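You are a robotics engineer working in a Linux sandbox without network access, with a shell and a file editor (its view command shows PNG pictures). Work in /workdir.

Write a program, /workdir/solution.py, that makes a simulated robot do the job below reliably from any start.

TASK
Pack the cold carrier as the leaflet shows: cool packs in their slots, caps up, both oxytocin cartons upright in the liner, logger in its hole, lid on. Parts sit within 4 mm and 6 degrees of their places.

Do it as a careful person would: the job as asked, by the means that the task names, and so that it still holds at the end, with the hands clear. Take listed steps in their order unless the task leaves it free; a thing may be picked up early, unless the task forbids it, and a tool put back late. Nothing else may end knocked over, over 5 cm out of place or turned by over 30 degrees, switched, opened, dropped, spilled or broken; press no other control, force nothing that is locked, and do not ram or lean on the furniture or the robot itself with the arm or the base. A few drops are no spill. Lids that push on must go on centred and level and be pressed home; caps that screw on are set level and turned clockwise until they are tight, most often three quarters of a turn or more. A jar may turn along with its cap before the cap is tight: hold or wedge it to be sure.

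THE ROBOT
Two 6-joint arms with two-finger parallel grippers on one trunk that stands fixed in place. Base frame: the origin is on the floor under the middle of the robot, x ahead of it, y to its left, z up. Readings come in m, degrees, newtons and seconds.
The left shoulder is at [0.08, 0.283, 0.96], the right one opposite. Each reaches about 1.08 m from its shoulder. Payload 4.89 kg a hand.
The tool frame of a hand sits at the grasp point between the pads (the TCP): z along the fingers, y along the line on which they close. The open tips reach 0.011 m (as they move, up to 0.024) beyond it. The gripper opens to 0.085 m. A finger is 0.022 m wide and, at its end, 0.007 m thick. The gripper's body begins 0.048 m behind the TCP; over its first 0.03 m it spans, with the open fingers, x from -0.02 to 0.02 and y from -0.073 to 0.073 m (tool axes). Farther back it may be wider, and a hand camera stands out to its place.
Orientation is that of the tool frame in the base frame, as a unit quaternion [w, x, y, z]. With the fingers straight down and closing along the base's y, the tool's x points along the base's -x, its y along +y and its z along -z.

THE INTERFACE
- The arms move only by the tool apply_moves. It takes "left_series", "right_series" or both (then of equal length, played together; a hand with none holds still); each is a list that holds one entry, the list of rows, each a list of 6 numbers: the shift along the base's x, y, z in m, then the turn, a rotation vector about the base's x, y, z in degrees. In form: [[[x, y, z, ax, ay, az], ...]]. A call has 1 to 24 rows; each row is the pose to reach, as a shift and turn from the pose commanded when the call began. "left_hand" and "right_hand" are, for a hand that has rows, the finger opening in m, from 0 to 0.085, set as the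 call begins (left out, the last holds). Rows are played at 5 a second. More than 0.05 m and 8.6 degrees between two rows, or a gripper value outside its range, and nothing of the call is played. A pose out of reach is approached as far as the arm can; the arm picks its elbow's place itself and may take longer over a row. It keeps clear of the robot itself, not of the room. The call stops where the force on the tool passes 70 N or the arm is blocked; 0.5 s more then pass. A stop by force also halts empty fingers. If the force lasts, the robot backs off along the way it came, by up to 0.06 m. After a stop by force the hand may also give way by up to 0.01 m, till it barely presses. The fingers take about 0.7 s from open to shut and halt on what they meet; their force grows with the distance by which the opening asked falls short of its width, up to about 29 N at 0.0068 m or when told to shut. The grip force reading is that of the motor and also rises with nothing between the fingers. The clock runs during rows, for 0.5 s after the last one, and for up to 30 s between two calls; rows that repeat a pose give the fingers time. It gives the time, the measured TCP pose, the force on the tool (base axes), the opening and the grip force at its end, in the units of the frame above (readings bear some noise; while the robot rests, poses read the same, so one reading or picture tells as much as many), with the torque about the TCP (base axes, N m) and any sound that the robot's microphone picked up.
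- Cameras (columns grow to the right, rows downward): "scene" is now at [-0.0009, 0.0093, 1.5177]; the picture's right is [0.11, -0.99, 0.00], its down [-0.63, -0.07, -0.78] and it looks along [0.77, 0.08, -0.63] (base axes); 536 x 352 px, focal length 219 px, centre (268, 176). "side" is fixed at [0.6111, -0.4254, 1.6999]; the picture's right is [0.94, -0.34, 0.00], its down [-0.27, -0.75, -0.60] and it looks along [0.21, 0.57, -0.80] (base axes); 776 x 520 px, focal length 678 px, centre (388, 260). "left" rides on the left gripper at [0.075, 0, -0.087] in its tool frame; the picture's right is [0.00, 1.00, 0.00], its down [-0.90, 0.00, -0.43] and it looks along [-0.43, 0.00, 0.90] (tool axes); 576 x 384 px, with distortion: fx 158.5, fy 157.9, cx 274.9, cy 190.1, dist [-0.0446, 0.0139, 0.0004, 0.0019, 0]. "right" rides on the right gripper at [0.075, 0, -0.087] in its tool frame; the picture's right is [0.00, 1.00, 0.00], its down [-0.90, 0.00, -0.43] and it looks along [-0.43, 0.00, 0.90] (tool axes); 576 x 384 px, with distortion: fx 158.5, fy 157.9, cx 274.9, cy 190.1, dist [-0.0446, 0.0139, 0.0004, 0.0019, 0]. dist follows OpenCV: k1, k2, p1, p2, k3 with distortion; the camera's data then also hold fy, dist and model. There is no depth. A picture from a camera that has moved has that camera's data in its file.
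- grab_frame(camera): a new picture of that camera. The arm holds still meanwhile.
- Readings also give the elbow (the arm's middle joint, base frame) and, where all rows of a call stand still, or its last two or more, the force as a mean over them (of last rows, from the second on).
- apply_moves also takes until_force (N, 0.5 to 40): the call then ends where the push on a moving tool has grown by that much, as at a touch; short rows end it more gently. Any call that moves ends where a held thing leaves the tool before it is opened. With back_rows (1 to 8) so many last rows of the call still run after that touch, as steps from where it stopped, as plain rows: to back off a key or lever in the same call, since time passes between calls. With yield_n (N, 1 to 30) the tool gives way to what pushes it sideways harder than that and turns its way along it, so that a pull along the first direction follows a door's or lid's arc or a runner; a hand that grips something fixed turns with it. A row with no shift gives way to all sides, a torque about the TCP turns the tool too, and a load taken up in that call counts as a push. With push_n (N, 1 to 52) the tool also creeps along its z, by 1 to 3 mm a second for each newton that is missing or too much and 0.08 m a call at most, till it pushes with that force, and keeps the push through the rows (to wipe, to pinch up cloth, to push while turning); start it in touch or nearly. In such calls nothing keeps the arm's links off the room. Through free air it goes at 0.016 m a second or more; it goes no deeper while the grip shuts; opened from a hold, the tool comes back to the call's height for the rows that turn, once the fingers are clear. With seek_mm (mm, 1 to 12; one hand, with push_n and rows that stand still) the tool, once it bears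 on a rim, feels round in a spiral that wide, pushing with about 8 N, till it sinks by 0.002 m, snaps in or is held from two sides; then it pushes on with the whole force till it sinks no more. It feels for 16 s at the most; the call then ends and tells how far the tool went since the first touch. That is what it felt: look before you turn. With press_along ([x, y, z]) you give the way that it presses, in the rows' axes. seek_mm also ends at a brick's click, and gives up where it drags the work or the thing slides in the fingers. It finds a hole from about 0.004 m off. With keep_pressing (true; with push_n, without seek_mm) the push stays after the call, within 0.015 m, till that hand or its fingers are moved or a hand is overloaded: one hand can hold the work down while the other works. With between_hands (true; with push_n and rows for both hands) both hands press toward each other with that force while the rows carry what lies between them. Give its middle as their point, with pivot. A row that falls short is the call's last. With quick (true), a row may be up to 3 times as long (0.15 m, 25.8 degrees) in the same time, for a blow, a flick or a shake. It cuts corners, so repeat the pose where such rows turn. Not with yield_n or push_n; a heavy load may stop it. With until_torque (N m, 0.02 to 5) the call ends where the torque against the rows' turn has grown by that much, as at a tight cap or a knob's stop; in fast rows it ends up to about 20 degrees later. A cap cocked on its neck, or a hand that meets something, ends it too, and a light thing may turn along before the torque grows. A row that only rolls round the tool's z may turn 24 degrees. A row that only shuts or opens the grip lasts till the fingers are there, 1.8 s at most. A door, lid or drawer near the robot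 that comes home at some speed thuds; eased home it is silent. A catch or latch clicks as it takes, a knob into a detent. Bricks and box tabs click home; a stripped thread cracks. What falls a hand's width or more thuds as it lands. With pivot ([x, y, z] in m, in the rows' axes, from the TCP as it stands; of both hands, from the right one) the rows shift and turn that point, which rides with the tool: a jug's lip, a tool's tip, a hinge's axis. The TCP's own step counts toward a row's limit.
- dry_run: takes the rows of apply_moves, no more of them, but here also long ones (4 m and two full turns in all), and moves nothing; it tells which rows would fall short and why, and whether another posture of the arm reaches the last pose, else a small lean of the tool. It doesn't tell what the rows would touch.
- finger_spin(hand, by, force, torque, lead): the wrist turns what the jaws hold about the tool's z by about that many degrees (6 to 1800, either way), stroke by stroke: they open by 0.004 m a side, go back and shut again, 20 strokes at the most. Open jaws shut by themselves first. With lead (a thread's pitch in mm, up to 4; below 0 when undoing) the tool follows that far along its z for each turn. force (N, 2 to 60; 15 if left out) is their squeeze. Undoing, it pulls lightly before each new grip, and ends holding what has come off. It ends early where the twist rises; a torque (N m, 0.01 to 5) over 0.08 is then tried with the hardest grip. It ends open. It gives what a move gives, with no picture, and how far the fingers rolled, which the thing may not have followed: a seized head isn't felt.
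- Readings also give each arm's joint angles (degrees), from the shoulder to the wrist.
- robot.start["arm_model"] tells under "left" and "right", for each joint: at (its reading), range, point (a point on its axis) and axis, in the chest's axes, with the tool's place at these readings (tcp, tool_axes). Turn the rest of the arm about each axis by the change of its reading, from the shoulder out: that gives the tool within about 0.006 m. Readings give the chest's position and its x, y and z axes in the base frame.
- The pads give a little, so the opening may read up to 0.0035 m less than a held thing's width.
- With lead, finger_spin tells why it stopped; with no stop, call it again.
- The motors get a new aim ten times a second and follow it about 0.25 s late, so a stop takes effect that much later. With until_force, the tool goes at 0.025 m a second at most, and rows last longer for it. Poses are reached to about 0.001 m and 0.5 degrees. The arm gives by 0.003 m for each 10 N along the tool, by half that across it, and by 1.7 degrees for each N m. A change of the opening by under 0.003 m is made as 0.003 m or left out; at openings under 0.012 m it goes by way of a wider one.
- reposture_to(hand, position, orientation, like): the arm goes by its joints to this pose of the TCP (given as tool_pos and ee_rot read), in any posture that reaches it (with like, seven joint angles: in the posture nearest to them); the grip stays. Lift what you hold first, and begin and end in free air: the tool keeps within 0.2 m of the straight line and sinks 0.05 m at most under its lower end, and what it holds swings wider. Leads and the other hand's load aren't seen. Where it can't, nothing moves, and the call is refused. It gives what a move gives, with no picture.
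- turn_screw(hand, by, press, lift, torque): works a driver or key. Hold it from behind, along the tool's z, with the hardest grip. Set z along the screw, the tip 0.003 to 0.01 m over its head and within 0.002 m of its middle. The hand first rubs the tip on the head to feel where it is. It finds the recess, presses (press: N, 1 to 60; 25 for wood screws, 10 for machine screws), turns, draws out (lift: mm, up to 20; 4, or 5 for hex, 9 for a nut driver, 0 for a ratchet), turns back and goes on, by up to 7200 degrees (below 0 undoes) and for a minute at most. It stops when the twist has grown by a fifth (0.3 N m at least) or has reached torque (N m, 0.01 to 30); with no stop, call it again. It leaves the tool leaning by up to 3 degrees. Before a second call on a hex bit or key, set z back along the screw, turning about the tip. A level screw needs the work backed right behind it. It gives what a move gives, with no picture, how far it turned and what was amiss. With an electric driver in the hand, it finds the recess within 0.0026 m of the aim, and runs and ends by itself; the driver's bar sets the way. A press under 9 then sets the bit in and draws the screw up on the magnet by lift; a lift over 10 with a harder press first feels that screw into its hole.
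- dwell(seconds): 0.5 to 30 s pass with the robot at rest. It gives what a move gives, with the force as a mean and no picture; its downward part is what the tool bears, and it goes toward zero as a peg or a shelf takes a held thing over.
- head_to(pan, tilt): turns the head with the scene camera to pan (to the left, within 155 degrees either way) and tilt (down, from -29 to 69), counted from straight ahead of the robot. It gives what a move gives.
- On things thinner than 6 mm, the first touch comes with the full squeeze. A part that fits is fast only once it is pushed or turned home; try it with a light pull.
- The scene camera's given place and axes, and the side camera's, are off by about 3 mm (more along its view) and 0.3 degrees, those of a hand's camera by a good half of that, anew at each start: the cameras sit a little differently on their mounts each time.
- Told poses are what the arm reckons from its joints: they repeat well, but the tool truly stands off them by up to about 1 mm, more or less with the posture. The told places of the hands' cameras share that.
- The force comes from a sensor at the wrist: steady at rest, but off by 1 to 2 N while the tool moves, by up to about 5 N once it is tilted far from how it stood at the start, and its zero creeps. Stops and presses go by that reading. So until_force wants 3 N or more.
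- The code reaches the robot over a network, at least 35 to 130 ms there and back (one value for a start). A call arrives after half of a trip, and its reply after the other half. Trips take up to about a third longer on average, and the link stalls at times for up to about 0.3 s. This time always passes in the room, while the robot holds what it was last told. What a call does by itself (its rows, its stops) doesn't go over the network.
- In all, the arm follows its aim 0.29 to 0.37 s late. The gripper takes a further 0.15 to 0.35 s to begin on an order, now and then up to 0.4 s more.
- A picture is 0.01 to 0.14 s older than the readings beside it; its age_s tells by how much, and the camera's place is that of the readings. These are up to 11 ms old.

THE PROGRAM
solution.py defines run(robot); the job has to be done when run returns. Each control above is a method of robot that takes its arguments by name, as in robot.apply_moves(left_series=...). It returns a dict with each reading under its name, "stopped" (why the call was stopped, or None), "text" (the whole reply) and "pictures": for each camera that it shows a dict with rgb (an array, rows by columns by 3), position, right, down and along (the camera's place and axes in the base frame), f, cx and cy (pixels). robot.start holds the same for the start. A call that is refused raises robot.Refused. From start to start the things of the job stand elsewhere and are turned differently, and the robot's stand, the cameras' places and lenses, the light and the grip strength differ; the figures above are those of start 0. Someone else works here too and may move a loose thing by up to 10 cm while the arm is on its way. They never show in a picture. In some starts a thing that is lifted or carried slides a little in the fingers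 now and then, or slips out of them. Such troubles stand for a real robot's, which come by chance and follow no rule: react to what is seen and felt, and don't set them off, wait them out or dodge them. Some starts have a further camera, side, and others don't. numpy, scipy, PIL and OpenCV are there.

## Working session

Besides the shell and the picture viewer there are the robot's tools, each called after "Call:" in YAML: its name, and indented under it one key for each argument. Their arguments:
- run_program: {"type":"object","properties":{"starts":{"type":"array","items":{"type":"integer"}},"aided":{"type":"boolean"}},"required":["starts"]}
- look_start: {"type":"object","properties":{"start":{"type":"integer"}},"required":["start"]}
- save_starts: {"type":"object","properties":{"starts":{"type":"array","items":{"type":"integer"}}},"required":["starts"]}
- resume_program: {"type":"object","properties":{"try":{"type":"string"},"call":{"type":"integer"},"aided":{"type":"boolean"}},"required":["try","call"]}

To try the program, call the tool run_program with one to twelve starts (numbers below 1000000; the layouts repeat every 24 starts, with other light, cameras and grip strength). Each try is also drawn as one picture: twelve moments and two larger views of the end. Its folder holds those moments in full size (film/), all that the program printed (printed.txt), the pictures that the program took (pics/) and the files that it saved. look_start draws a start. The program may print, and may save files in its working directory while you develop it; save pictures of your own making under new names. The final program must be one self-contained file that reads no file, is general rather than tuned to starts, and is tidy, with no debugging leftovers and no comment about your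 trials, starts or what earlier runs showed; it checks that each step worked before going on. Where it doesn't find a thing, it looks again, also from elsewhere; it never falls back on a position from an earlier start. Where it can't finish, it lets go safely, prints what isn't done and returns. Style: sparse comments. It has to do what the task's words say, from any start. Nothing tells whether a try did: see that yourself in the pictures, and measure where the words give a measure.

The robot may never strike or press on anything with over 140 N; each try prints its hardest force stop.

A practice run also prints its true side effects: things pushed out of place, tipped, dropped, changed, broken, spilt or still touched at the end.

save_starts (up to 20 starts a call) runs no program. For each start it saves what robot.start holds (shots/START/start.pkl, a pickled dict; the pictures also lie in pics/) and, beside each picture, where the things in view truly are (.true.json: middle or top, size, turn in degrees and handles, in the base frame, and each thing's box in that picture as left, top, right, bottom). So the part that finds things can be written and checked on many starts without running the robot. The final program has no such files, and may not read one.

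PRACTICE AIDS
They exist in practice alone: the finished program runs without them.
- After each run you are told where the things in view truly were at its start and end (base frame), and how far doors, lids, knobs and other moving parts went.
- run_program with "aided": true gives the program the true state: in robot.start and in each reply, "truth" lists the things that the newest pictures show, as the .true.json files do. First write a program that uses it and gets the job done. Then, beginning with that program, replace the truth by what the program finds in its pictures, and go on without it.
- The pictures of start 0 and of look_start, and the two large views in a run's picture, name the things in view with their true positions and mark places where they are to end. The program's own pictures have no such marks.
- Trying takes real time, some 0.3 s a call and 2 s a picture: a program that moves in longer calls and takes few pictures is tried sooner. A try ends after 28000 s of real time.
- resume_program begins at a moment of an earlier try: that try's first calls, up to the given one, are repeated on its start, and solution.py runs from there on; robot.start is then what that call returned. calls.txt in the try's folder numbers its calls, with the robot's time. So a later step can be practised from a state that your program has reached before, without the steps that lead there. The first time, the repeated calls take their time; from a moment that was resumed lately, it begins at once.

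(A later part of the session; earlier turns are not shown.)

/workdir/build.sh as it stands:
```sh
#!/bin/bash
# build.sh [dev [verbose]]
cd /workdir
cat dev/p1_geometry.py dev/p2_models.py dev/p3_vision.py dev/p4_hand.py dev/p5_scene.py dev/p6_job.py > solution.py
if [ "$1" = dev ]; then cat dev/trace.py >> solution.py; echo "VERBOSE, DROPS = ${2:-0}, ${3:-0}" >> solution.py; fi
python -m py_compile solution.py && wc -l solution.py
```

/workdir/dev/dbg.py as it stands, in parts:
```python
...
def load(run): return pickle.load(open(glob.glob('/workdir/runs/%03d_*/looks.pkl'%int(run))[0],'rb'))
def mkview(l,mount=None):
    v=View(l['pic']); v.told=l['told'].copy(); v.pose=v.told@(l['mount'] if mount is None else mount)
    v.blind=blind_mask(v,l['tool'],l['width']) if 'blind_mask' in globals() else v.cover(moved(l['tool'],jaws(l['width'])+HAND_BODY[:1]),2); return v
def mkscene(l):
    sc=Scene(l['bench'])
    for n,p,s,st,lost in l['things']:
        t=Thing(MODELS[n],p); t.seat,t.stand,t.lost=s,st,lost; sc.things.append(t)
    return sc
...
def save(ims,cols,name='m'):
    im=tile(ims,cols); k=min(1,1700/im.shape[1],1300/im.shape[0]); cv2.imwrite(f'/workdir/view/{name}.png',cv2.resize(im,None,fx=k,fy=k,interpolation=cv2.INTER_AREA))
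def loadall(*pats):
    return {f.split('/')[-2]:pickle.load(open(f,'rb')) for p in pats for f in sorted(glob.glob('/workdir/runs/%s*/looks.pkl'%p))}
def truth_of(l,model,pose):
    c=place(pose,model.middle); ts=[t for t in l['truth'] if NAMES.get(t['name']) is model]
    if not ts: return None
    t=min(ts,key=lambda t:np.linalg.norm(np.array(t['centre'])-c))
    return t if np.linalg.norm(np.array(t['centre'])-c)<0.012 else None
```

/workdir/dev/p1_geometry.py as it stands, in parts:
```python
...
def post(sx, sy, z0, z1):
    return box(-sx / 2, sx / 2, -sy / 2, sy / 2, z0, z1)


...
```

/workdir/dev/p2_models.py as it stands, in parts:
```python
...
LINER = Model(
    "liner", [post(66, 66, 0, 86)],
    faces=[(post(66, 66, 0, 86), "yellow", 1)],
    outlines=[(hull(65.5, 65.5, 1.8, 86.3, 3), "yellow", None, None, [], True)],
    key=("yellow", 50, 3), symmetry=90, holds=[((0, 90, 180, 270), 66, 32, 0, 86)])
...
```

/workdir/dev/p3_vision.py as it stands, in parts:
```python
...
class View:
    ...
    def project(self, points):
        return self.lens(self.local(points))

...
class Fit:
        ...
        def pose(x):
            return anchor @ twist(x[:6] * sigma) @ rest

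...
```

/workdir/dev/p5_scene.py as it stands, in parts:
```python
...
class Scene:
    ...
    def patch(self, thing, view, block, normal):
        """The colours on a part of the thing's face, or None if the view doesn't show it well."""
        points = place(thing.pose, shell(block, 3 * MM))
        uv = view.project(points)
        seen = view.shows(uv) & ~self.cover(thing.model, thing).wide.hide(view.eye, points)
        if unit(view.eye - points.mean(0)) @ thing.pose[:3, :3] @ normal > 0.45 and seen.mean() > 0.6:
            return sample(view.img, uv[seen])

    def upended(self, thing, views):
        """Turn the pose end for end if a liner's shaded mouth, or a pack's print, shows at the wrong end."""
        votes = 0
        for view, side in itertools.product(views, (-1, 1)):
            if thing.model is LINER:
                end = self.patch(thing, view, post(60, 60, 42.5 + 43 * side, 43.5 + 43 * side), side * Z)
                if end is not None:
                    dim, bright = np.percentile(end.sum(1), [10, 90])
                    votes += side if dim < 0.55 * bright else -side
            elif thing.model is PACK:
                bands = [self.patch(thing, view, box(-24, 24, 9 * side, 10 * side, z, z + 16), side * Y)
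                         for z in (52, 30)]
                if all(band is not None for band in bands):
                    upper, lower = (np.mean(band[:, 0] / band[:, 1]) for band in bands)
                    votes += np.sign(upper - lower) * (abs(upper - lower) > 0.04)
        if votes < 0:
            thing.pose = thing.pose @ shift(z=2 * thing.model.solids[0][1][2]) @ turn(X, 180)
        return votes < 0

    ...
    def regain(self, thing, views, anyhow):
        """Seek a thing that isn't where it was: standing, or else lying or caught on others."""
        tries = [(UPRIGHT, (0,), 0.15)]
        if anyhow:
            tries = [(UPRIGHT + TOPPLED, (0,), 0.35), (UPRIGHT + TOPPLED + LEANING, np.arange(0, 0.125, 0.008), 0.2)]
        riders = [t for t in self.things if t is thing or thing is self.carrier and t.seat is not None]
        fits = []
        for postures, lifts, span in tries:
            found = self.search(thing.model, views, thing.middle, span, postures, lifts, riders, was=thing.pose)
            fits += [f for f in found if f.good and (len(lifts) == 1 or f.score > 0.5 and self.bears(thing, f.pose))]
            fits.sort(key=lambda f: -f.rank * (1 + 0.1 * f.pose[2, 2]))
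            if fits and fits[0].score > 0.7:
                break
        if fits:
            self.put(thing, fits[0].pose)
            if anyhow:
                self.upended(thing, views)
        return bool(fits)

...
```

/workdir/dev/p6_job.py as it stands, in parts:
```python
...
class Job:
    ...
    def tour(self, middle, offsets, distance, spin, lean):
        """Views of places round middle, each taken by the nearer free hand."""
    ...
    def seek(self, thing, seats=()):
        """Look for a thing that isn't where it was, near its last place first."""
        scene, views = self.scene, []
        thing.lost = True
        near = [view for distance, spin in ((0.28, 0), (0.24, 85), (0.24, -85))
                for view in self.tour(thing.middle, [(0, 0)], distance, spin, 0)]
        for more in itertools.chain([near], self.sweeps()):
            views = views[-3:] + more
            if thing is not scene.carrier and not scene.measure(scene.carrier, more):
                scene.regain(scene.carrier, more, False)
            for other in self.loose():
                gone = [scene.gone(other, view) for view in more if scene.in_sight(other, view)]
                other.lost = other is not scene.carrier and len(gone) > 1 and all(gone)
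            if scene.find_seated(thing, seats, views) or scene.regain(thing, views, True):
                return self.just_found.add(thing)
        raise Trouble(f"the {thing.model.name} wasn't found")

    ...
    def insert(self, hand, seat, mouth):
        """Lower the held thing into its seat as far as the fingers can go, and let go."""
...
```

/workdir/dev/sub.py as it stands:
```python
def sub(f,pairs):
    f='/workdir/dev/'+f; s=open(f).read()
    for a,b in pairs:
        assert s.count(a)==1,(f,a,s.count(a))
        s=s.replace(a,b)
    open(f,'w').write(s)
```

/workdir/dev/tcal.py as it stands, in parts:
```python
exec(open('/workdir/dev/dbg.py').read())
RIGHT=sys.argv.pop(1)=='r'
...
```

```bash
cd /workdir && cat > /tmp/v.py <<'EOF'
exec(open('/workdir/dev/dbg.py').read())
ims=[]
for f in sorted(glob.glob('/workdir/runs/01[5678]*/looks.pkl')):
    L=pickle.load(open(f,'rb')); r=[]; seen=set()
    for l in L[14:]:
        if not l['things']: continue
        sc=mkscene(l); key=np.round(l['tool'],2).tobytes()
        ts=[t for i,t in enumerate(sc.things) if t.model is LINER and t.seat is None and not t.lost and i!=l['held'] and truth_of(l,t.model,t.pose)]
        if not ts or key in seen: continue
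        seen.add(key); t=ts[0]; v=mkview(l)
        for side in(-1,1):
            e=sc.patch(t,v,post(60,60,42.5+43*side,43.5+43*side),side*Z)
            if e is not None:
                d,b=np.percentile(e.sum(1),[10,90]); r.append((round(float(d/b),2),side,bool(t.upright)))
                if (d/b>0.5 or not t.upright) and len(ims)<12:
                    uv=v.project(t.middle).astype(int); k=40; ims.append(cv2.resize(l['pic']['rgb'][max(uv[1]-k,0):uv[1]+k,max(uv[0]-k,0):uv[0]+k,::-1],(300,300),interpolation=cv2.INTER_CUBIC)); cv2.putText(ims[-1],'%.2f %d'%(d/b,side),(3,20),0,.7,(255,0,255),2)
    print(f.split('/')[-2],sorted(x[0] for x in r if x[2])[-4:],[x for x in r if not x[2]][:6],flush=True)
save(ims,4)
EOF
python /tmp/v.py
```

```text
015_start0 [0.34, 0.36, 0.41, 0.49] []
015_start12 [0.39, 0.39, 0.41, 0.52] []
015_start14 [0.35, 0.36, 0.38, 0.41] []
015_start16 [0.35, 0.38, 0.39, 0.48] []
015_start18 [0.27, 0.36, 0.36, 0.38] []
015_start19 [0.36, 0.38, 0.4, 0.43] []
015_start20 [0.27, 0.29, 0.31, 0.42] []
015_start21 [0.37, 0.4, 0.4, 0.44] []
015_start22 [] []
015_start23 [0.28, 0.29, 0.3, 0.32] []
015_start3 [0.4, 0.42, 0.44, 0.45] []
015_start4 [0.4, 0.52, 0.53, 0.57] []
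016_start10 [0.42, 0.42, 0.43, 0.43] []
016_start22 [] []
016_start25 [0.37, 0.43, 0.49, 0.55] []
016_start26 [0.35, 0.35, 0.36, 0.38] []
016_start29 [0.42, 0.42, 0.42, 0.63] []
016_start30 [0.32, 0.34, 0.37, 0.4] []
017_start10 [0.35, 0.37, 0.38, 0.46] []
017_start22 [0.24, 0.24, 0.42, 0.45] []
017_start25 [0.33, 0.37, 0.44, 0.46] []
017_start26 [0.36, 0.39, 0.39, 0.47] []
018_start22 [0.39, 0.41, 0.42, 0.43] []
018_start27 [0.49, 0.49, 0.49, 0.5] []
018_start29 [0.64, 0.64, 0.64, 0.66] []
018_start30 [0.33, 0.35, 0.35, 0.36] []
```

View /workdir/view/m.png

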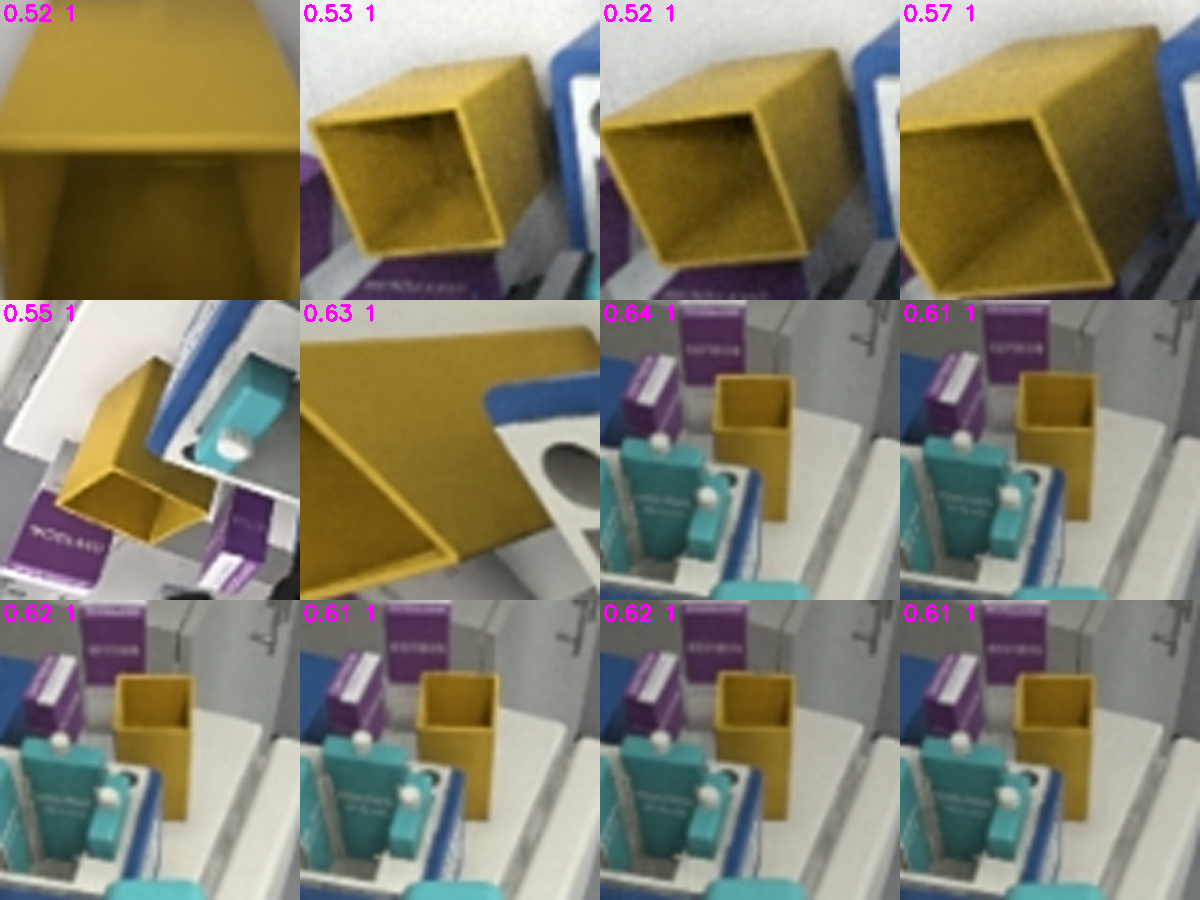

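```bash
cd /workdir && python - <<'EOF'
import sys; sys.path.insert(0,'/workdir/dev')
from sub import sub
sub('p5_scene.py',[("votes += side if dim < 0.55 * bright else -side","votes += side * (int(dim < 0.5 * bright) - int(dim > 0.75 * bright))"),
("""            if anyhow:
                self.upended(thing, views)
""","")])
sub('p6_job.py',[("""                return self.just_found.add(thing)
""","""                if thing.model is LINER and not thing.upright:
                    views += self.tour(thing.middle, np.outer((-0.17, 0.17), thing.pose[:2, 2]), 0.2, 0, 0)
                if not thing.upright:
                    scene.upended(thing, views)
                return self.just_found.add(thing)
""")])
EOF
./build.sh dev 1 102
```

```text
1766 solution.py
```

Call:
run_program:
  starts: [27,29,31,32,33]
  aided: true

```text
start 27: the program ran to its end; ended at 464 s after 225 calls; force stops 0; side effects: none; picture: runs/019_start27/film.png
truly, at the start (base frame, m): cold carrier middle [0.76, 0.054, 0.897], turned -98.0 degrees; cool pack middle [0.801, 0.239, 0.907], turned -81.0 degrees; cool pack middle [0.852, 0.247, 0.907], turned -81.0 degrees; cool pack middle [0.904, 0.255, 0.907], turned -81.0 degrees; cool pack middle [0.955, 0.263, 0.907], turned -81.0 degrees; liner cup middle [0.725, -0.089, 0.893], turned -85.0 degrees; purple oxytocin carton middle [0.729, -0.189, 0.9], turned -10.0 degrees; purple oxytocin carton middle [0.809, -0.148, 0.9], turned -76.0 degrees; temperature logger middle [0.887, 0.152, 0.896], turned -90.0 degrees; carrier lid middle [0.937, -0.049, 0.886], turned -91.0 degrees
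truly, at the end (base frame, m): cold carrier middle [0.76, 0.054, 0.897], turned -98.0 degrees; cool pack middle [0.713, 0.059, 0.917], turned -99.0 degrees; cool pack middle [0.754, 0.007, 0.917], turned 172.0 degrees; cool pack middle [0.806, 0.048, 0.917], turned -97.0 degrees; cool pack middle [0.766, 0.1, 0.917], turned 172.0 degrees; liner cup middle [0.76, 0.053, 0.907], turned 172.0 degrees; purple oxytocin carton middle [0.746, 0.056, 0.918], turned -98.0 degrees; purple oxytocin carton middle [0.773, 0.052, 0.918], turned -98.0 degrees; temperature logger middle [0.705, 0.012, 0.926], turned -25.0 degrees; carrier lid middle [0.759, 0.054, 0.972], turned -97.0 degrees
Trying again: injected

start 29: the program ran to its end; ended at 1115 s after 465 calls; force stops 0; side effects: none; picture: runs/019_start29/film.png
truly, at the start (base frame, m): cold carrier middle [0.74, 0.062, 0.897], turned -82.0 degrees; cool pack middle [0.694, 0.22, 0.907], turned -86.0 degrees; cool pack middle [0.746, 0.223, 0.907], turned -86.0 degrees; cool pack middle [0.798, 0.226, 0.907], turned -86.0 degrees; cool pack middle [0.85, 0.23, 0.907], turned -86.0 degrees; liner cup middle [0.709, -0.092, 0.893], turned -73.0 degrees; purple oxytocin carton middle [0.776, -0.171, 0.9], turned 18.0 degrees; purple oxytocin carton middle [0.794, -0.071, 0.9], turned -88.0 degrees; temperature logger middle [0.919, 0.232, 0.896], turned -59.0 degrees; carrier lid middle [0.921, -0.084, 0.886], turned -87.0 degrees; cool pack stand middle [0.772, 0.225, 0.862], turned -86.0 degrees
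truly, at the end (base frame, m): cold carrier middle [0.74, 0.062, 0.897], turned -82.0 degrees; cool pack middle [0.786, 0.069, 0.917], turned -82.0 degrees; cool pack middle [0.746, 0.016, 0.917], turned 7.0 degrees; cool pack middle [0.694, 0.056, 0.917], turned -82.0 degrees; cool pack middle [0.734, 0.109, 0.917], turned -172.0 degrees; liner cup middle [0.739, 0.062, 0.907], turned 98.0 degrees; purple oxytocin carton middle [0.754, 0.063, 0.918], turned -83.0 degrees; purple oxytocin carton middle [0.725, 0.059, 0.918], turned -81.0 degrees; temperature logger middle [0.698, 0.008, 0.926], turned -20.0 degrees; carrier lid middle [0.74, 0.061, 0.972], turned -82.0 degrees; cool pack stand middle [0.772, 0.225, 0.862], turned -86.0 degrees
Trying again: injected
Trying again: the cool pack isn't held as planned
Trying again: the cool pack isn't held as planned
Trying again: the cool pack isn't held as planned
Trying again: the cool pack isn't held as planned
Trying again: the cool pack isn't held as planned
Trying again: the cool pack isn't held as planned
Trying again: the cool pack isn't held as planned
Trying again: the cool pack isn't held as planned
Trying again: injected
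Trying again: injected

start 31: the program ran to its end; ended at 1585 s after 611 calls; force stops 0; side effects: cc box2 on the floor; picture: runs/019_start31/film.png
truly, at the start (base frame, m): cold carrier middle [0.754, 0.052, 0.897], turned -82.0 degrees; cool pack middle [0.675, 0.203, 0.907], turned -90.0 degrees; cool pack middle [0.727, 0.203, 0.907], turned -90.0 degrees; cool pack middle [0.779, 0.204, 0.907], turned -90.0 degrees; cool pack middle [0.831, 0.204, 0.907], turned -90.0 degrees; liner cup middle [0.708, -0.091, 0.893], turned -84.0 degrees; purple oxytocin carton middle [0.713, -0.182, 0.9], turned 19.0 degrees; purple oxytocin carton middle [0.797, -0.131, 0.9], turned -75.0 degrees; temperature logger middle [0.882, 0.108, 0.896], turned -93.0 degrees; carrier lid middle [0.929, -0.069, 0.886], turned -91.0 degrees; cool pack stand middle [0.753, 0.204, 0.862], turned -90.0 degrees
truly, at the end (base frame, m): cold carrier middle [0.754, 0.052, 0.897], turned -82.0 degrees; cool pack middle [0.708, 0.045, 0.917], turned -82.0 degrees; cool pack middle [0.748, 0.098, 0.917], turned -171.0 degrees; cool pack middle [0.801, 0.058, 0.917], turned -82.0 degrees; cool pack middle [0.761, 0.005, 0.917], turned -172.0 degrees; liner cup middle [0.754, 0.052, 0.907], turned 9.0 degrees; purple oxytocin carton middle [0.74, 0.05, 0.918], turned -83.0 degrees; purple oxytocin carton middle [0.535, -0.008, 0.028], turned 15.0 degrees; temperature logger middle [0.887, 0.119, 0.896], turned -111.0 degrees; carrier lid middle [0.929, -0.069, 0.886], turned -91.0 degrees; cool pack stand middle [0.753, 0.204, 0.862], turned -90.0 degrees
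Trying again: injected
Trying again: the carton doesn't come to rest over its seat
Trying again: the carton isn't between the fingers
Trying again: the carton isn't between the fingers
Trying again: the carton isn't between the fingers
Trying again: the carton isn't between the fingers
Trying again: the carton isn't between the fingers
Trying again: the carton isn't between the fingers
Trying again: the carton isn't between the fingers
Trying again: the carton isn't between the fingers
Trying again: the carton isn't between the fingers
Trying again: the fingers met something above the carton
Trying again: the carton isn't between the fingers
Trying again: the carton isn't between the fingers
Trying again: the carton doesn't go in
Trying again: the carton isn't between the fingers
Not done (the carton wasn't found); still to pack: carton, logger, lid

start 32: the program ran to its end; ended at 777 s after 341 calls; force stops 0; side effects: none; picture: runs/019_start32/film.png
truly, at the start (base frame, m): cold carrier middle [0.747, 0.085, 0.897], turned -88.0 degrees; cool pack middle [0.744, 0.235, 0.907], turned -84.0 degrees; cool pack middle [0.796, 0.24, 0.907], turned -84.0 degrees; cool pack middle [0.847, 0.245, 0.907], turned -84.0 degrees; cool pack middle [0.899, 0.25, 0.907], turned -84.0 degrees; liner cup middle [0.732, -0.078, 0.893], turned -75.0 degrees; purple oxytocin carton middle [0.76, -0.17, 0.9], turned 19.0 degrees; purple oxytocin carton middle [0.82, -0.103, 0.9], turned -90.0 degrees; temperature logger middle [0.904, 0.106, 0.896], turned -114.0 degrees; carrier lid middle [0.94, -0.069, 0.886], turned -99.0 degrees
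truly, at the end (base frame, m): cold carrier middle [0.747, 0.085, 0.897], turned -88.0 degrees; cool pack middle [0.794, 0.087, 0.917], turned -89.0 degrees; cool pack middle [0.699, 0.084, 0.917], turned -88.0 degrees; cool pack middle [0.749, 0.038, 0.917], turned -178.0 degrees; cool pack middle [0.746, 0.132, 0.917], turned -178.0 degrees; liner cup middle [0.746, 0.086, 0.907], turned 2.0 degrees; purple oxytocin carton middle [0.731, 0.084, 0.918], turned -88.0 degrees; purple oxytocin carton middle [0.762, 0.085, 0.918], turned -87.0 degrees; temperature logger middle [0.701, 0.036, 0.926], turned -152.0 degrees; carrier lid middle [0.747, 0.085, 0.972], turned -87.0 degrees
Trying again: injected
Trying again: injected
Trying again: the fingers didn't close on the carton
Trying again: the left hand didn't get where it should
Trying again: the carton doesn't come to rest over its seat
Trying again: the carton isn't held as planned

start 33: the program ran to its end; ended at 961 s after 475 calls; force stops 0; side effects: none; picture: runs/019_start33/film.png
truly, at the start (base frame, m): cold carrier middle [0.758, 0.058, 0.897], turned -94.0 degrees; cool pack middle [0.682, 0.196, 0.907], turned -87.0 degrees; cool pack middle [0.734, 0.199, 0.907], turned -87.0 degrees; cool pack middle [0.785, 0.202, 0.907], turned -87.0 degrees; cool pack middle [0.837, 0.205, 0.907], turned -87.0 degrees; liner cup middle [0.71, -0.095, 0.893], turned -76.0 degrees; purple oxytocin carton middle [0.779, -0.19, 0.9], turned -8.0 degrees; purple oxytocin carton middle [0.81, -0.087, 0.9], turned -99.0 degrees; temperature logger middle [0.977, 0.088, 0.896], turned -122.0 degrees; carrier lid middle [0.924, -0.129, 0.886], turned -91.0 degrees; cool pack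 stand middle [0.76, 0.2, 0.862], turned -87.0 degrees
truly, at the end (base frame, m): cold carrier middle [0.758, 0.058, 0.897], turned -94.0 degrees; cool pack middle [0.711, 0.061, 0.917], turned -93.0 degrees; cool pack middle [0.761, 0.105, 0.917], turned 177.0 degrees; cool pack middle [0.755, 0.011, 0.917], turned 177.0 degrees; cool pack middle [0.805, 0.055, 0.917], turned -93.0 degrees; liner cup middle [0.757, 0.057, 0.907], turned -4.0 degrees; purple oxytocin carton middle [0.743, 0.059, 0.918], turned -94.0 degrees; purple oxytocin carton middle [0.771, 0.055, 0.918], turned 86.0 degrees; temperature logger middle [0.977, 0.088, 0.896], turned -122.0 degrees; carrier lid middle [0.924, -0.129, 0.886], turned -91.0 degrees
Trying again: injected
Trying again: injected
Trying again: the fingers didn't close on the carton
Trying again: the carton doesn't come to rest over its seat
Trying again: the fingers didn't close on the carton
Trying again: the fingers didn't close on the carton
Trying again: the fingers didn't close on the carton
Trying again: the fingers didn't close on the carton
Trying again: the carton isn't between the fingers
Trying again: the fingers didn't close on the carton
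Trying again: the fingers didn't close on the carton
Trying again: the carton isn't between the fingers
Not done (a carton wouldn't go in); still to pack: carton, logger, lid
```

```bash
cd /workdir; cat > inj.sh <<'EOF'
#!/bin/bash
# inj.sh RUN FROMCALL LINES
awk -v c=$2 '{n=substr($2,2)+0} n>=c' runs/$1/trace.txt | grep -vE "TRUE MOVE|not corrected|fetched .* None|seated .* False" | sed 's/stopped in row.*as far along as t//; s/stopped in row.*the force on the tool changed[^F]*//; s/array//; s/  */ /g; s/sur .* took/took/' | cut -c1-${4:-175} | head -$3
EOF
chmod +x inj.sh; grep -H INJECT runs/019*/trace.txt | cut -c1-100; ./inj.sh 019_start29 45 22;  echo; n=$(grep -m1 INJECT runs/019_start31/trace.txt | awk '{print substr($2,2)}'); ./inj.sh 019_start31 $n 50
```

```text
runs/019_start27/trace.txt:  230 #110 NOTE INJECT topple liner 0.015
runs/019_start29/trace.txt:  132 #58 NOTE INJECT topple cool pack 0.015
runs/019_start29/trace.txt:  818 #334 NOTE INJECT topple carton 0.015
runs/019_start29/trace.txt:  928 #382 NOTE INJECT topple carton 0.015
runs/019_start31/trace.txt:  289 #145 NOTE INJECT topple carton 0.015
runs/019_start32/trace.txt:  244 #112 NOTE INJECT topple liner 0.015
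runs/019_start32/trace.txt:  374 #169 NOTE INJECT topple carton 0.015
runs/019_start33/trace.txt:  228 #110 NOTE INJECT topple liner 0.015
runs/019_start33/trace.txt:  365 #172 NOTE INJECT topple carton 0.015
 106 #45 held fill 0.96 sup 1.00 n 67 took [0. 0.1 0.1] 2 err [ 1. -0.1 0.4] yaw -0.3 tilt 0.2/0
 115 #48 release cool pack [-0.1 47.1 19.4]
 119 #51 seated cool pack True 0.3s [-0.1 47.1 13.9] fill 1.00 sup 1.00 n 34 err [ 0.9 -0.6 0.2] yaw 0.1 tilt 0.1/0
 122 #53 measure cool pack d 0.20 fill 0.97 sup 1.00 n 37 err [ 0. 0.2 -0. ] yaw -0.7 tilt 0.0/0
 127 #56 measure cool pack d 0.15 fill 0.96 sup 1.00 n 61 err [0.5 0. 0.2] yaw -0.6 tilt 0.1/0
 132 #58 fetched cool pack ('left', '15s', 'cost 0.8 w 64.0/82 tilt -0', ([ 0., 0., 94.]))
 132 #58 NOTE INJECT topple cool pack 0.015
 143 #62 TROUBLE injected
 162 #71 regain cool pack True 3.1s [0.888, 0.085, 0.86] err [ 2.4 -6.7 0.1] yaw -0.3 tilt 90.0/90 ['0.99/0.97', '0.99/0.97', '0.99/0.96', '0.99/0.96']
 162 #71 sought cool pack
 184 #77 measure cool pack d 0.13 fill 0.98 sup 1.00 n 100 err [0.2 1.6 0.4] yaw -0.4 tilt 90.0/90
 189 #79 fetched cool pack ('left', '31s', 'cost 6.6 w 64.0/76 tilt 65', ([ 0. , 14.3, 38.5]))
 194 #81 held fill 0.99 sup 1.00 n 64 took [ 0.1 -0.2 0.1] 2 err [-0.3 0.8 0.2] yaw -0.1 tilt 90.1/90
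 208 #85 measure cool pack d 0.24 fill 0.95 sup 0.97 n 37 err [-1.3 3.7 5.9] yaw 0.6 tilt 48.3/40
 208 #85 TROUBLE the cool pack isn't held as planned
 217 #88 held fill 0.95 sup 1.00 n 64 took [-0. -0.3 -0.2] 2 err [-1.3 0.6 -0.1] yaw -0.8 tilt 90.0/90
 226 #90 STOP left F [-1.7, 1.1, -0.1] w 0.064 z 0.8742 
 228 #91 release cool pack [ 16.6 219.3 9.6]
 232 #94 NOTE set down [0.959, 0.077, 0.86] tilt 90
 243 #99 measure cool pack d 0.14 fill 0.95 sup 1.00 n 101 err [-1. 1. 0.5] yaw 0.0 tilt 90.0/90
 248 #101 fetched cool pack ('left', '21s', 'cost 4.6 w 64.0/82 tilt 65', ([ 0. , 18.3, 39.4]))
 253 #103 held fill 0.91 sup 1.00 n 67 took [-0.2 -0.8 -0.3] 2 err [-1.2 0.5 0.9] yaw -0.0 tilt 90.0/90

 289 #145 fetched carton ('right', '19s', 'cost 3.3 w 54.7/75 tilt 15', ([ 0. , 2.4, 99.3]))
 289 #145 NOTE INJECT topple carton 0.015
 301 #149 TROUBLE injected
 318 #158 regain carton True 3.0s [0.812, -0.172, 0.863] err [ 21.2 -38.9 -1.3] yaw -0.4 tilt 90.0/90 ['0.94/1.00', '0.94/0.98', '0.94/0.94', '0.96/0.82']
 318 #158 sought carton
 338 #164 measure carton d 0.13 fill 0.92 sup 1.00 n 79 err [ 21.1 -39.1 -1.3] yaw -0.3 tilt 90.0/90
 343 #166 fetched carton ('right', '28s', 'cost 10.7 w 55.2/75 tilt 55', ([ -0. , -16.4, 96.6]))
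 350 #169 held NOTE slid fill 0.86 sup 0.98 n 52 took [-1.2 -0.1 3.8] 2 err [ 5.2 0.5 -45.4] yaw -0.7 tilt 0.9/180
 350 #169 measure carrier d 0.20 fill 0.46 sup 0.95 n 38 BAD err [-0.3 -0.1 -0.5] yaw 0.2 tilt 0.0/0
 350 #169 regain carrier False 1.2s [0.754, 0.052, 0.897] err [-0.4 0.4 -0.3] yaw 0.6 tilt 0.1/0 ['0.73/0.16', '0.75/0.15', '0.71/0.15', '0.66/0.15']
 369 #177 regain carrier True 7.8s [0.753, 0.052, 0.895] err [-0.7 -0.2 -1.6] yaw 0.3 tilt 0.1/0 ['0.93/0.89', '0.93/0.89', '0.93/0.89', '0.92/0.90']
 369 #177 sought carrier
 387 #181 held NOTE slid fill 0.88 sup 0.94 n 50 took [-3.1 -0.1 3.5] 2 err [ 5.2 1.4 -45.2] yaw -1.0 tilt 3.8/179
 390 #184 held NOTE slid fill 0.85 sup 0.96 n 49 took [-5.2 -1.4 4. ] 2 err [ 2.9 -0.3 -44.1] yaw -1.2 tilt 6.9/175
 392 #186 held NOTE slid fill 0.80 sup 0.94 n 48 took [-7.5 0.2 6.9] 2 err [ 0.7 0.5 -45. ] yaw -1.4 tilt 8.1/169
 394 #188 held NOTE slid fill 0.79 sup 0.78 n 40 took [ 4.7 -1.1 -3.9] 6 err [ -7.1 -0.8 -44.1] yaw -1.5 tilt 5.3/161
 395 #190 held NOTE slid fill 0.79 sup 0.88 n 44 took [-7.9 1.3 6.9] 6 err [ -0.6 0.4 -45.7] yaw -1.0 tilt 8.5/166
 397 #192 held NOTE slid fill 0.80 sup 0.88 n 67 took [ 4.2 -0.5 -3.5] 6 err [ -8.6 -1.3 -44.7] yaw -1.6 tilt 4.6/157
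 397 #192 TROUBLE the carton doesn't come to rest over its seat
 401 #195 held NOTE slid fill 0.88 sup 0.86 n 43 took [ 11.8 0.7 -10.5] 2 err [ -8.9 -0.7 -44.8] yaw -1.2 tilt 13.6/162
 412 #198 release carton [196.4 -60.5 -3.6]
 416 #201 measure carton d 0.17 fill 0.21 sup 0.16 n 13 BAD err [ 3.2 -4.2 -3.1] yaw -0.4 tilt 0.0/178
 416 #201 NOTE set down [0.724, -0.151, 0.849] tilt 0
 430 #209 regain carton True 21.6s [0.715, -0.149, 0.899] err [-1.6 -0.7 -1.6] yaw 0.4 tilt 0.0/178 ['0.71/0.70', '0.71/0.70', '0.71/0.70', '0.71/0.70']
 430 #209 sought carton
 455 #211 measure carton d 0.19 fill 0.33 sup 0.47 n 27 BAD err [-0.8 -0.6 -2.3] yaw 0.4 tilt 0.0/178
 455 #211 regain carton False 0.5s [0.715, -0.149, 0.899] err [-1.6 -0.7 -1.6] yaw 0.4 tilt 0.0/178 ['0.50/0.43', '0.52/0.41', '0.57/0.31', '0.57/0.30']
 460 #214 measure carton d 0.15 fill 0.25 sup 0.34 n 29 BAD err [-0.4 -0.2 -2.2] yaw 0.2 tilt 0.0/178
 460 #214 TROUBLE the carton isn't between the fingers
 475 #223 regain carton True 21.4s [0.715, -0.149, 0.899] err [-1.5 -0.8 -2. ] yaw 0.4 tilt 0.0/178 ['0.69/0.78', '0.69/0.78', '0.69/0.78', '0.69/0.78']
 475 #223 sought carton
 502 #226 measure carton d 0.20 fill 0.45 sup 0.57 n 21 BAD err [-2.6 -0.6 -1.8] yaw 0.4 tilt 0.0/178
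 502 #226 regain carton False 0.3s [0.715, -0.149, 0.899] err [-1.5 -0.8 -2. ] yaw 0.4 tilt 0.0/178 ['0.65/0.48', '0.66/0.47', '0.66/0.46', '0.66/0.46']
 502 #226 measure lid d 0.29 fill 0.86 sup 0.69 n 87 err [-1.4 -0.3 -0.6] yaw -0.2 tilt 0.1/0
 507 #229 measure carton d 0.16 fill 0.33 sup 0.38 n 21 BAD err [-2.4 -1.8 -2.1] yaw 0.3 tilt 0.0/178
 507 #229 TROUBLE the carton isn't between the fingers
 525 #238 regain carton True 15.0s [0.716, -0.149, 0.899] err [-1.5 -0.7 -1.8] yaw 0.4 tilt 0.0/178 ['0.70/0.71', '0.70/0.71', '0.67/0.56', '0.66/0.48']
 525 #238 sought carton
 549 #241 measure carton d 0.20 fill 0.45 sup 0.57 n 20 BAD err [-2.6 -0.7 -1.7] yaw 0.3 tilt 0.0/178
 549 #241 regain carton False 0.3s [0.716, -0.149, 0.899] err [-1.5 -0.7 -1.8] yaw 0.4 tilt 0.0/178 ['0.69/0.53', '0.69/0.53', '0.64/0.55', '0.64/0.48']
 549 #241 measure lid d 0.29 fill 0.86 sup 0.69 n 88 err [-1.4 -0.3 -0.5] yaw -0.2 tilt 0.1/0
 554 #244 measure carton d 0.16 fill 0.32 sup 0.38 n 21 BAD err [-2.3 -1.7 -2. ] yaw 0.2 tilt 0.0/178
 554 #244 TROUBLE the carton isn't between the fingers
 572 #253 regain carton True 14.9s [0.716, -0.149, 0.899] err [-1.4 -0.6 -2. ] yaw 0.4 tilt 0.0/178 ['0.70/0.72', '0.70/0.72', '0.70/0.72', '0.70/0.72']
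 572 #253 sought carton
 592 #255 measure carton d 0.19 fill 0.31 sup 0.47 n 25 BAD err [-1.1 -0.7 -2. ] yaw 0.5 tilt 0.0/178
 592 #255 regain carton False 0.4s [0.716, -0.149, 0.899] err [-1.4 -0.6 -2. ] yaw 0.4 tilt 0.0/178 ['0.53/0.42', '0.53/0.42', '0.65/0.30', '0.65/0.30']
 592 #255 measure lid d 0.37 fill 0.87 sup 0.72 n 50 err [ 0.8 2.1 -0.8] yaw -0.3 tilt 0.0/0
 597 #258 measure carton d 0.15 fill 0.24 sup 0.30 n 24 BAD err [-0.3 -0.1 -2.3] yaw 0.4 tilt 0.0/178
 597 #258 TROUBLE the carton isn't between the fingers
```

```bash
cd /workdir && ./inj.sh 019_start32 169 48 160; echo; ./inj.sh 019_start33 172 42 160
```

```text
 374 #169 fetched carton ('right', '17s', 'cost 3.2 w 55.6/75 tilt 15', ([-0. , -2.5, 99.3]))
 374 #169 NOTE INJECT topple carton 0.015
 384 #173 TROUBLE injected
 401 #182 regain carton True 2.7s [0.708, -0.092, 0.862] err [-44.4 -6.7 -1.9] yaw 0.1 tilt 90.0/90 ['0.94/0.99', '0.94/0.99', '0.92/1.00', '0.93/0.82']
 401 #182 sought carton
 408 #184 measure carton d 0.24 fill 0.98 sup 0.63 n 26 err [-47.2 -6.5 -1.6] yaw 0.2 tilt 90.0/90
 416 #187 measure carton d 0.14 fill 0.94 sup 0.41 n 21 BAD err [-44. -5.4 -1.9] yaw -0.1 tilt 90.0/90
 420 #189 TROUBLE the fingers didn't close on the carton
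 436 #198 regain carton True 2.8s [0.752, -0.086, 0.862] err [-0.1 -0.6 -2.4] yaw 0.4 tilt 90.0/90 ['0.96/1.00', '0.96/1.00', '0.96/1.00', '0.96/1.00']
 436 #198 sought carton
 460 #205 measure carton d 0.15 fill 0.93 sup 0.96 n 69 err [-0.2 0.1 -0.8] yaw -0.6 tilt 90.0/90
 465 #207 fetched carton ('left', '31s', 'cost 12.9 w 55.6/75 tilt 40', ([ 0. , 15.4, 101.3]))
 471 #209 TROUBLE the left hand didn't get where it should
 475 #211 STOP left h F [1.2, 0.9, -1.6] w 0.0556 z 1.035 
 476 #212 release carton [ -6.7 37.5 141. ]
 494 #221 regain carton True 20.9s [0.711, 0.032, 0.983] err [-24.9 -36.1 -0.3] yaw 179.6 tilt 87.2/90 ['0.86/0.95', '0.92/0.89', '0.92/0.89', '0.91/0.81']
 494 #221 sought carton
 522 #224 measure carton d 0.17 fill 0.92 sup 0.98 n 56 err [-24.3 -36.4 -0.5] yaw 179.6 tilt 86.9/90
 526 #227 measure carton d 0.14 fill 0.90 sup 1.00 n 75 err [-24.5 -36.7 -0.7] yaw 179.5 tilt 88.3/90
 530 #229 fetched carton ('left', '32s', 'cost 8.7 w 56.0/75 tilt 50', ([ -0. , -14.3, 102.9]))
 534 #231 held NOTE slid fill 0.89 sup 0.98 n 54 took [-4.9 -0.7 8.6] 6 err [ 3.9 -0.5 -45.1] yaw -179.0 tilt 5.3/178
 538 #234 held NOTE slid fill 0.82 sup 0.96 n 53 took [-7. -0. 9.4] 2 err [ 5.2 -1.1 -47.5] yaw 179.9 tilt 7.8/173
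 540 #236 held NOTE slid fill 0.83 sup 0.87 n 68 took [ 4.9 -0.6 -7.8] 2 err [ -6. -1.9 -44.8] yaw 179.9 tilt 5.1/165
 541 #238 held NOTE slid fill 0.78 sup 0.91 n 48 took [ 5.9 -0.8 -6.7] 2 err [ -4.4 -1.6 -44.4] yaw 179.2 tilt 7.0/170
 543 #240 held NOTE slid fill 0.87 sup 0.94 n 51 took [-4.9 0.3 6.7] 6 err [ 3.7 -0.7 -45.6] yaw 179.6 tilt 5.6/177
 545 #242 held NOTE slid fill 0.82 sup 0.91 n 49 took [-6.9 -0.3 8.9] 2 err [ 4.3 -0.5 -47.8] yaw 179.5 tilt 7.7/172
 545 #242 TROUBLE the carton doesn't come to rest over its seat
 549 #245 held fill 0.92 sup 0.86 n 66 took [ 0.8 0.1 -0.8] 2 err [ -3.1 -0.7 -47.3] yaw 179.6 tilt 0.6/164
 559 #247 release carton [139.9 -12.5 -3.7]
 562 #250 measure carton d 0.18 fill 0.52 sup 0.06 n 4 BAD err [-54.2 15.3 34.6] yaw 177.4 tilt 0.0/90
 562 #250 NOTE set down [0.739, -0.053, 0.849] tilt 0
 580 #258 regain carton True 2.3s [0.792, -0.076, 0.862] err [ 0.3 -0.7 -2.2] yaw -179.8 tilt 90.0/90 ['0.96/1.00', '0.96/1.00', '0.96/1.00', '0.95/1.00']
 580 #258 sought carton
 594 #263 measure carton d 0.12 fill 0.92 sup 0.95 n 91 err [ 0.8 -0.4 -1.2] yaw -180.0 tilt 90.0/90
 600 #265 fetched carton ('right', '24s', 'cost 0.7 w 55.6/75 tilt -90', ([ 0. , 14. , 32.5]))
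 604 #267 held NOTE slid fill 0.94 sup 0.98 n 80 took [-1.2 0.3 2.9] 6 err [ 1.1 -1.8 -3.9] yaw -179.8 tilt 92.6/94
 616 #270 measure carton d 0.25 fill 0.58 sup 0.03 n 1 BAD err [ 0.2 -1.2 -1.1] yaw 179.5 tilt 33.9/39
 616 #270 TROUBLE the carton isn't held as planned
 625 #273 held fill 0.95 sup 1.00 n 80 took [-0.2 0.1 -1.3] 2 err [ 1.3 0.6 -3.8] yaw -179.9 tilt 91.1/91
 635 #275 release carton [211. 65. 12.1]
 639 #278 NOTE set down [0.819, -0.123, 0.863] tilt 90
 660 #285 measure carton d 0.14 fill 0.94 sup 1.00 n 108 err [ 0.3 0.1 -1.5] yaw 179.6 tilt 90.0/90
 665 #287 fetched carton ('left', '32s', 'cost 12.7 w 55.6/75 tilt 50', ([ 0. , 15.4, 98.9]))
 674 #290 held NOTE slid fill 0.93 sup 1.00 n 78 took [ 1.2 -1. 0.8] 6 err [ 3. -1.2 -1.6] yaw -180.0 tilt 2.5/0
 677 #293 held fill 0.93 sup 1.00 n 77 took [-0.2 -0. 0.2] 2 err [ 3.3 -1.2 -1.7] yaw -179.9 tilt 0.2/3
 686 #296 release carton [-0.3 15.2 41.9]
 690 #299 measure carrier d 0.18 fill 0.99 sup 1.00 n 250 err [ 0.6 0.5 -0.3] yaw -0.1 tilt 0.1/0
 690 #299 seated carton True 0.1s [ 0.4 14.9 17.6] fill 0.77 sup 0.61 n 14 err [ 0.6 0.5 -0.7] yaw -1.1 tilt 0.3/0

 365 #172 fetched carton ('right', '19s', 'cost 3.2 w 56.0/75 tilt 15', ([-0. , -2.5, 99.3]))
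 365 #172 NOTE INJECT topple carton 0.015
 375 #176 TROUBLE injected
 391 #185 regain carton True 2.9s [0.688, -0.153, 0.863] err [-44.2 1.6 -0.7] yaw -0.5 tilt 90.0/90 ['0.95/1.00', '0.95/1.00', '0.94/1.00', '0.94/0.91']
 391 #185 sought carton
 398 #187 measure carton d 0.24 fill 0.98 sup 0.61 n 25 err [-46.8 1.9 -0.6] yaw -0.4 tilt 90.0/90
 406 #190 measure carton d 0.14 fill 0.94 sup 0.42 n 22 BAD err [-43.9 2.3 0.1] yaw -0.3 tilt 90.0/90
 410 #192 TROUBLE the fingers didn't close on the carton
 425 #201 regain carton True 2.8s [0.732, -0.155, 0.863] err [ 0.3 -0.2 -0.8] yaw -0.4 tilt 90.0/90 ['0.97/1.00', '0.97/1.00', '0.96/1.00', '0.96/0.93']
 425 #201 sought carton
 447 #208 measure carton d 0.14 fill 0.95 sup 1.00 n 108 err [ 0.1 1. -1. ] yaw -0.4 tilt 90.0/90
 452 #210 fetched carton ('left', '32s', 'cost 12.6 w 56.4/75 tilt 50', ([ 0. , 15.4, 98.9]))
 460 #213 held NOTE slid fill 0.45 sup 0.32 n 25 BAD took [-91. -2.1 40.4] 6 err [ 3. 0.5 -1.4] yaw 1.1 tilt 56.0/58
 465 #216 held fill 0.93 sup 1.00 n 28 took [-1.5 -0.7 -0.2] 2 err [ 1.5 0.9 -3.1] yaw -0.2 tilt 0.8/2
 467 #218 held fill 0.90 sup 0.41 n 11 BAD took [0. 0. 0.] 6 err [ 1. 0.8 -2.6] yaw -0.2 tilt 0.4/1
 470 #220 STOP left h F [-0.2, 0.4, 2.4] w 0.0564 z 1.0835 
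 474 #224 held fill 0.92 sup 0.93 n 25 took [2.5 0.3 0.4] 2 err [ 0.3 1. -2.8] yaw 0.2 tilt 1.5/1
 475 #226 held fill 0.93 sup 1.00 n 28 took [-2.3 -0.1 -0.5] 2 err [ 0.6 0.7 -2.7] yaw -0.3 tilt 1.5/2
 477 #228 held fill 0.93 sup 1.00 n 27 took [1.8 0.2 0.4] 2 err [ 0.6 0. -3.3] yaw 0.1 tilt 1.2/1
 478 #230 held fill 0.93 sup 1.00 n 28 took [-2.1 -0.3 -0.4] 2 err [ 1.2 0. -2.3] yaw -0.3 tilt 1.3/2
 480 #232 held fill 0.92 sup 0.78 n 21 took [2.2 0.6 0.5] 2 err [ 0.4 0.7 -2.9] yaw 0.2 tilt 1.6/1
 480 #232 TROUBLE the carton doesn't come to rest over its seat
 487 #234 STOP left h F [-0.9, 0.3, 0.6] w 0.0564 z 0.985 
 488 #235 release carton [-0.8 12.2 17.6]
 504 #245 seated carton True 1.3s [-1.1 13.5 31.9] fill 0.83 sup 1.00 n 11 BAD err [ 0. 2. 13.] yaw -0.4 tilt 1.1/0
 504 #245 sought carton
 516 #249 pressed
 528 #257 seated carton True 0.5s [-1.3 13.5 31.9] fill 0.84 sup 1.00 n 11 BAD err [-0. 2.1 13.2] yaw -0.5 tilt 1.2/0
 528 #257 sought carton
 536 #259 measure carton d 0.18 fill 0.91 sup 0.58 n 7 BAD err [-0.3 0.9 5. ] yaw 0.6 tilt 2.6/0
 536 #259 regain carton False 0.0s [0.771, 0.059, 0.931] err [-0. 2.1 13.2] yaw -0.5 tilt 1.2/0 []
 539 #262 measure carton d 0.16 fill 0.78 sup 0.47 n 7 BAD err [-0.3 1.1 4. ] yaw -0.3 tilt 2.7/0
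 543 #264 TROUBLE the fingers didn't close on the carton
 558 #273 seated carton True 0.6s [-0.8 13.5 31.8] fill 0.82 sup 0.83 n 10 BAD err [-0.1 2.4 12.8] yaw -0.2 tilt 1.1/0
 558 #273 sought carton
 569 #277 pressed
 581 #285 seated carton True 0.5s [-1.2 13.6 35.2] fill 0.83 sup 1.00 n 8 BAD err [ 0.1 3. 16.1] yaw -0.6 tilt 1.3/0
 581 #285 sought carton
 591 #288 measure carton d 0.19 fill 0.55 sup 0.27 n 6 BAD err [ 0.1 2.4 19.3] yaw -1.4 tilt 1.0/0
 591 #288 regain carton False 0.0s [0.771, 0.059, 0.934] err [ 0.1 3. 16.1] yaw -0.6 tilt 1.3/0 []
 595 #291 measure carton d 0.17 fill 0.58 sup 0.37 n 11 BAD err [-0.1 1.6 22.1] yaw -0.2 tilt 0.7/0
 599 #293 TROUBLE the fingers didn't close on the carton
```

```bash
cd /workdir && cat > /tmp/v.py <<'EOF'
exec(open('/workdir/dev/dbg.py').read())
ims=[]
for name,(a,b) in {'019_start31':(150,162),'019_start32':(174,186),'019_start33':(177,189),'019_start29':(339,351)}.items():
    L=loadall(name)[name]; n=0
    for l in L:
        if a<=l['call']<=b and n<4:
            ts=[t for t in l['truth'] if 'carton' in t['name'] and t['tilt']>60]
            if not ts: continue
            c=np.array(ts[0]['centre']); n+=1
            v=mkview(l); uv=v.project(c).astype(int); k=int(0.095*158/np.linalg.norm(c-v.eye))
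            im=l['pic']['rgb'][max(uv[1]-k,0):uv[1]+k,max(uv[0]-k,0):uv[0]+k,::-1]
            ims.append(cv2.resize(im,(320,320),interpolation=cv2.INTER_CUBIC))
save(ims,4)
EOF
python /tmp/v.py
```

```text
(no output)
```

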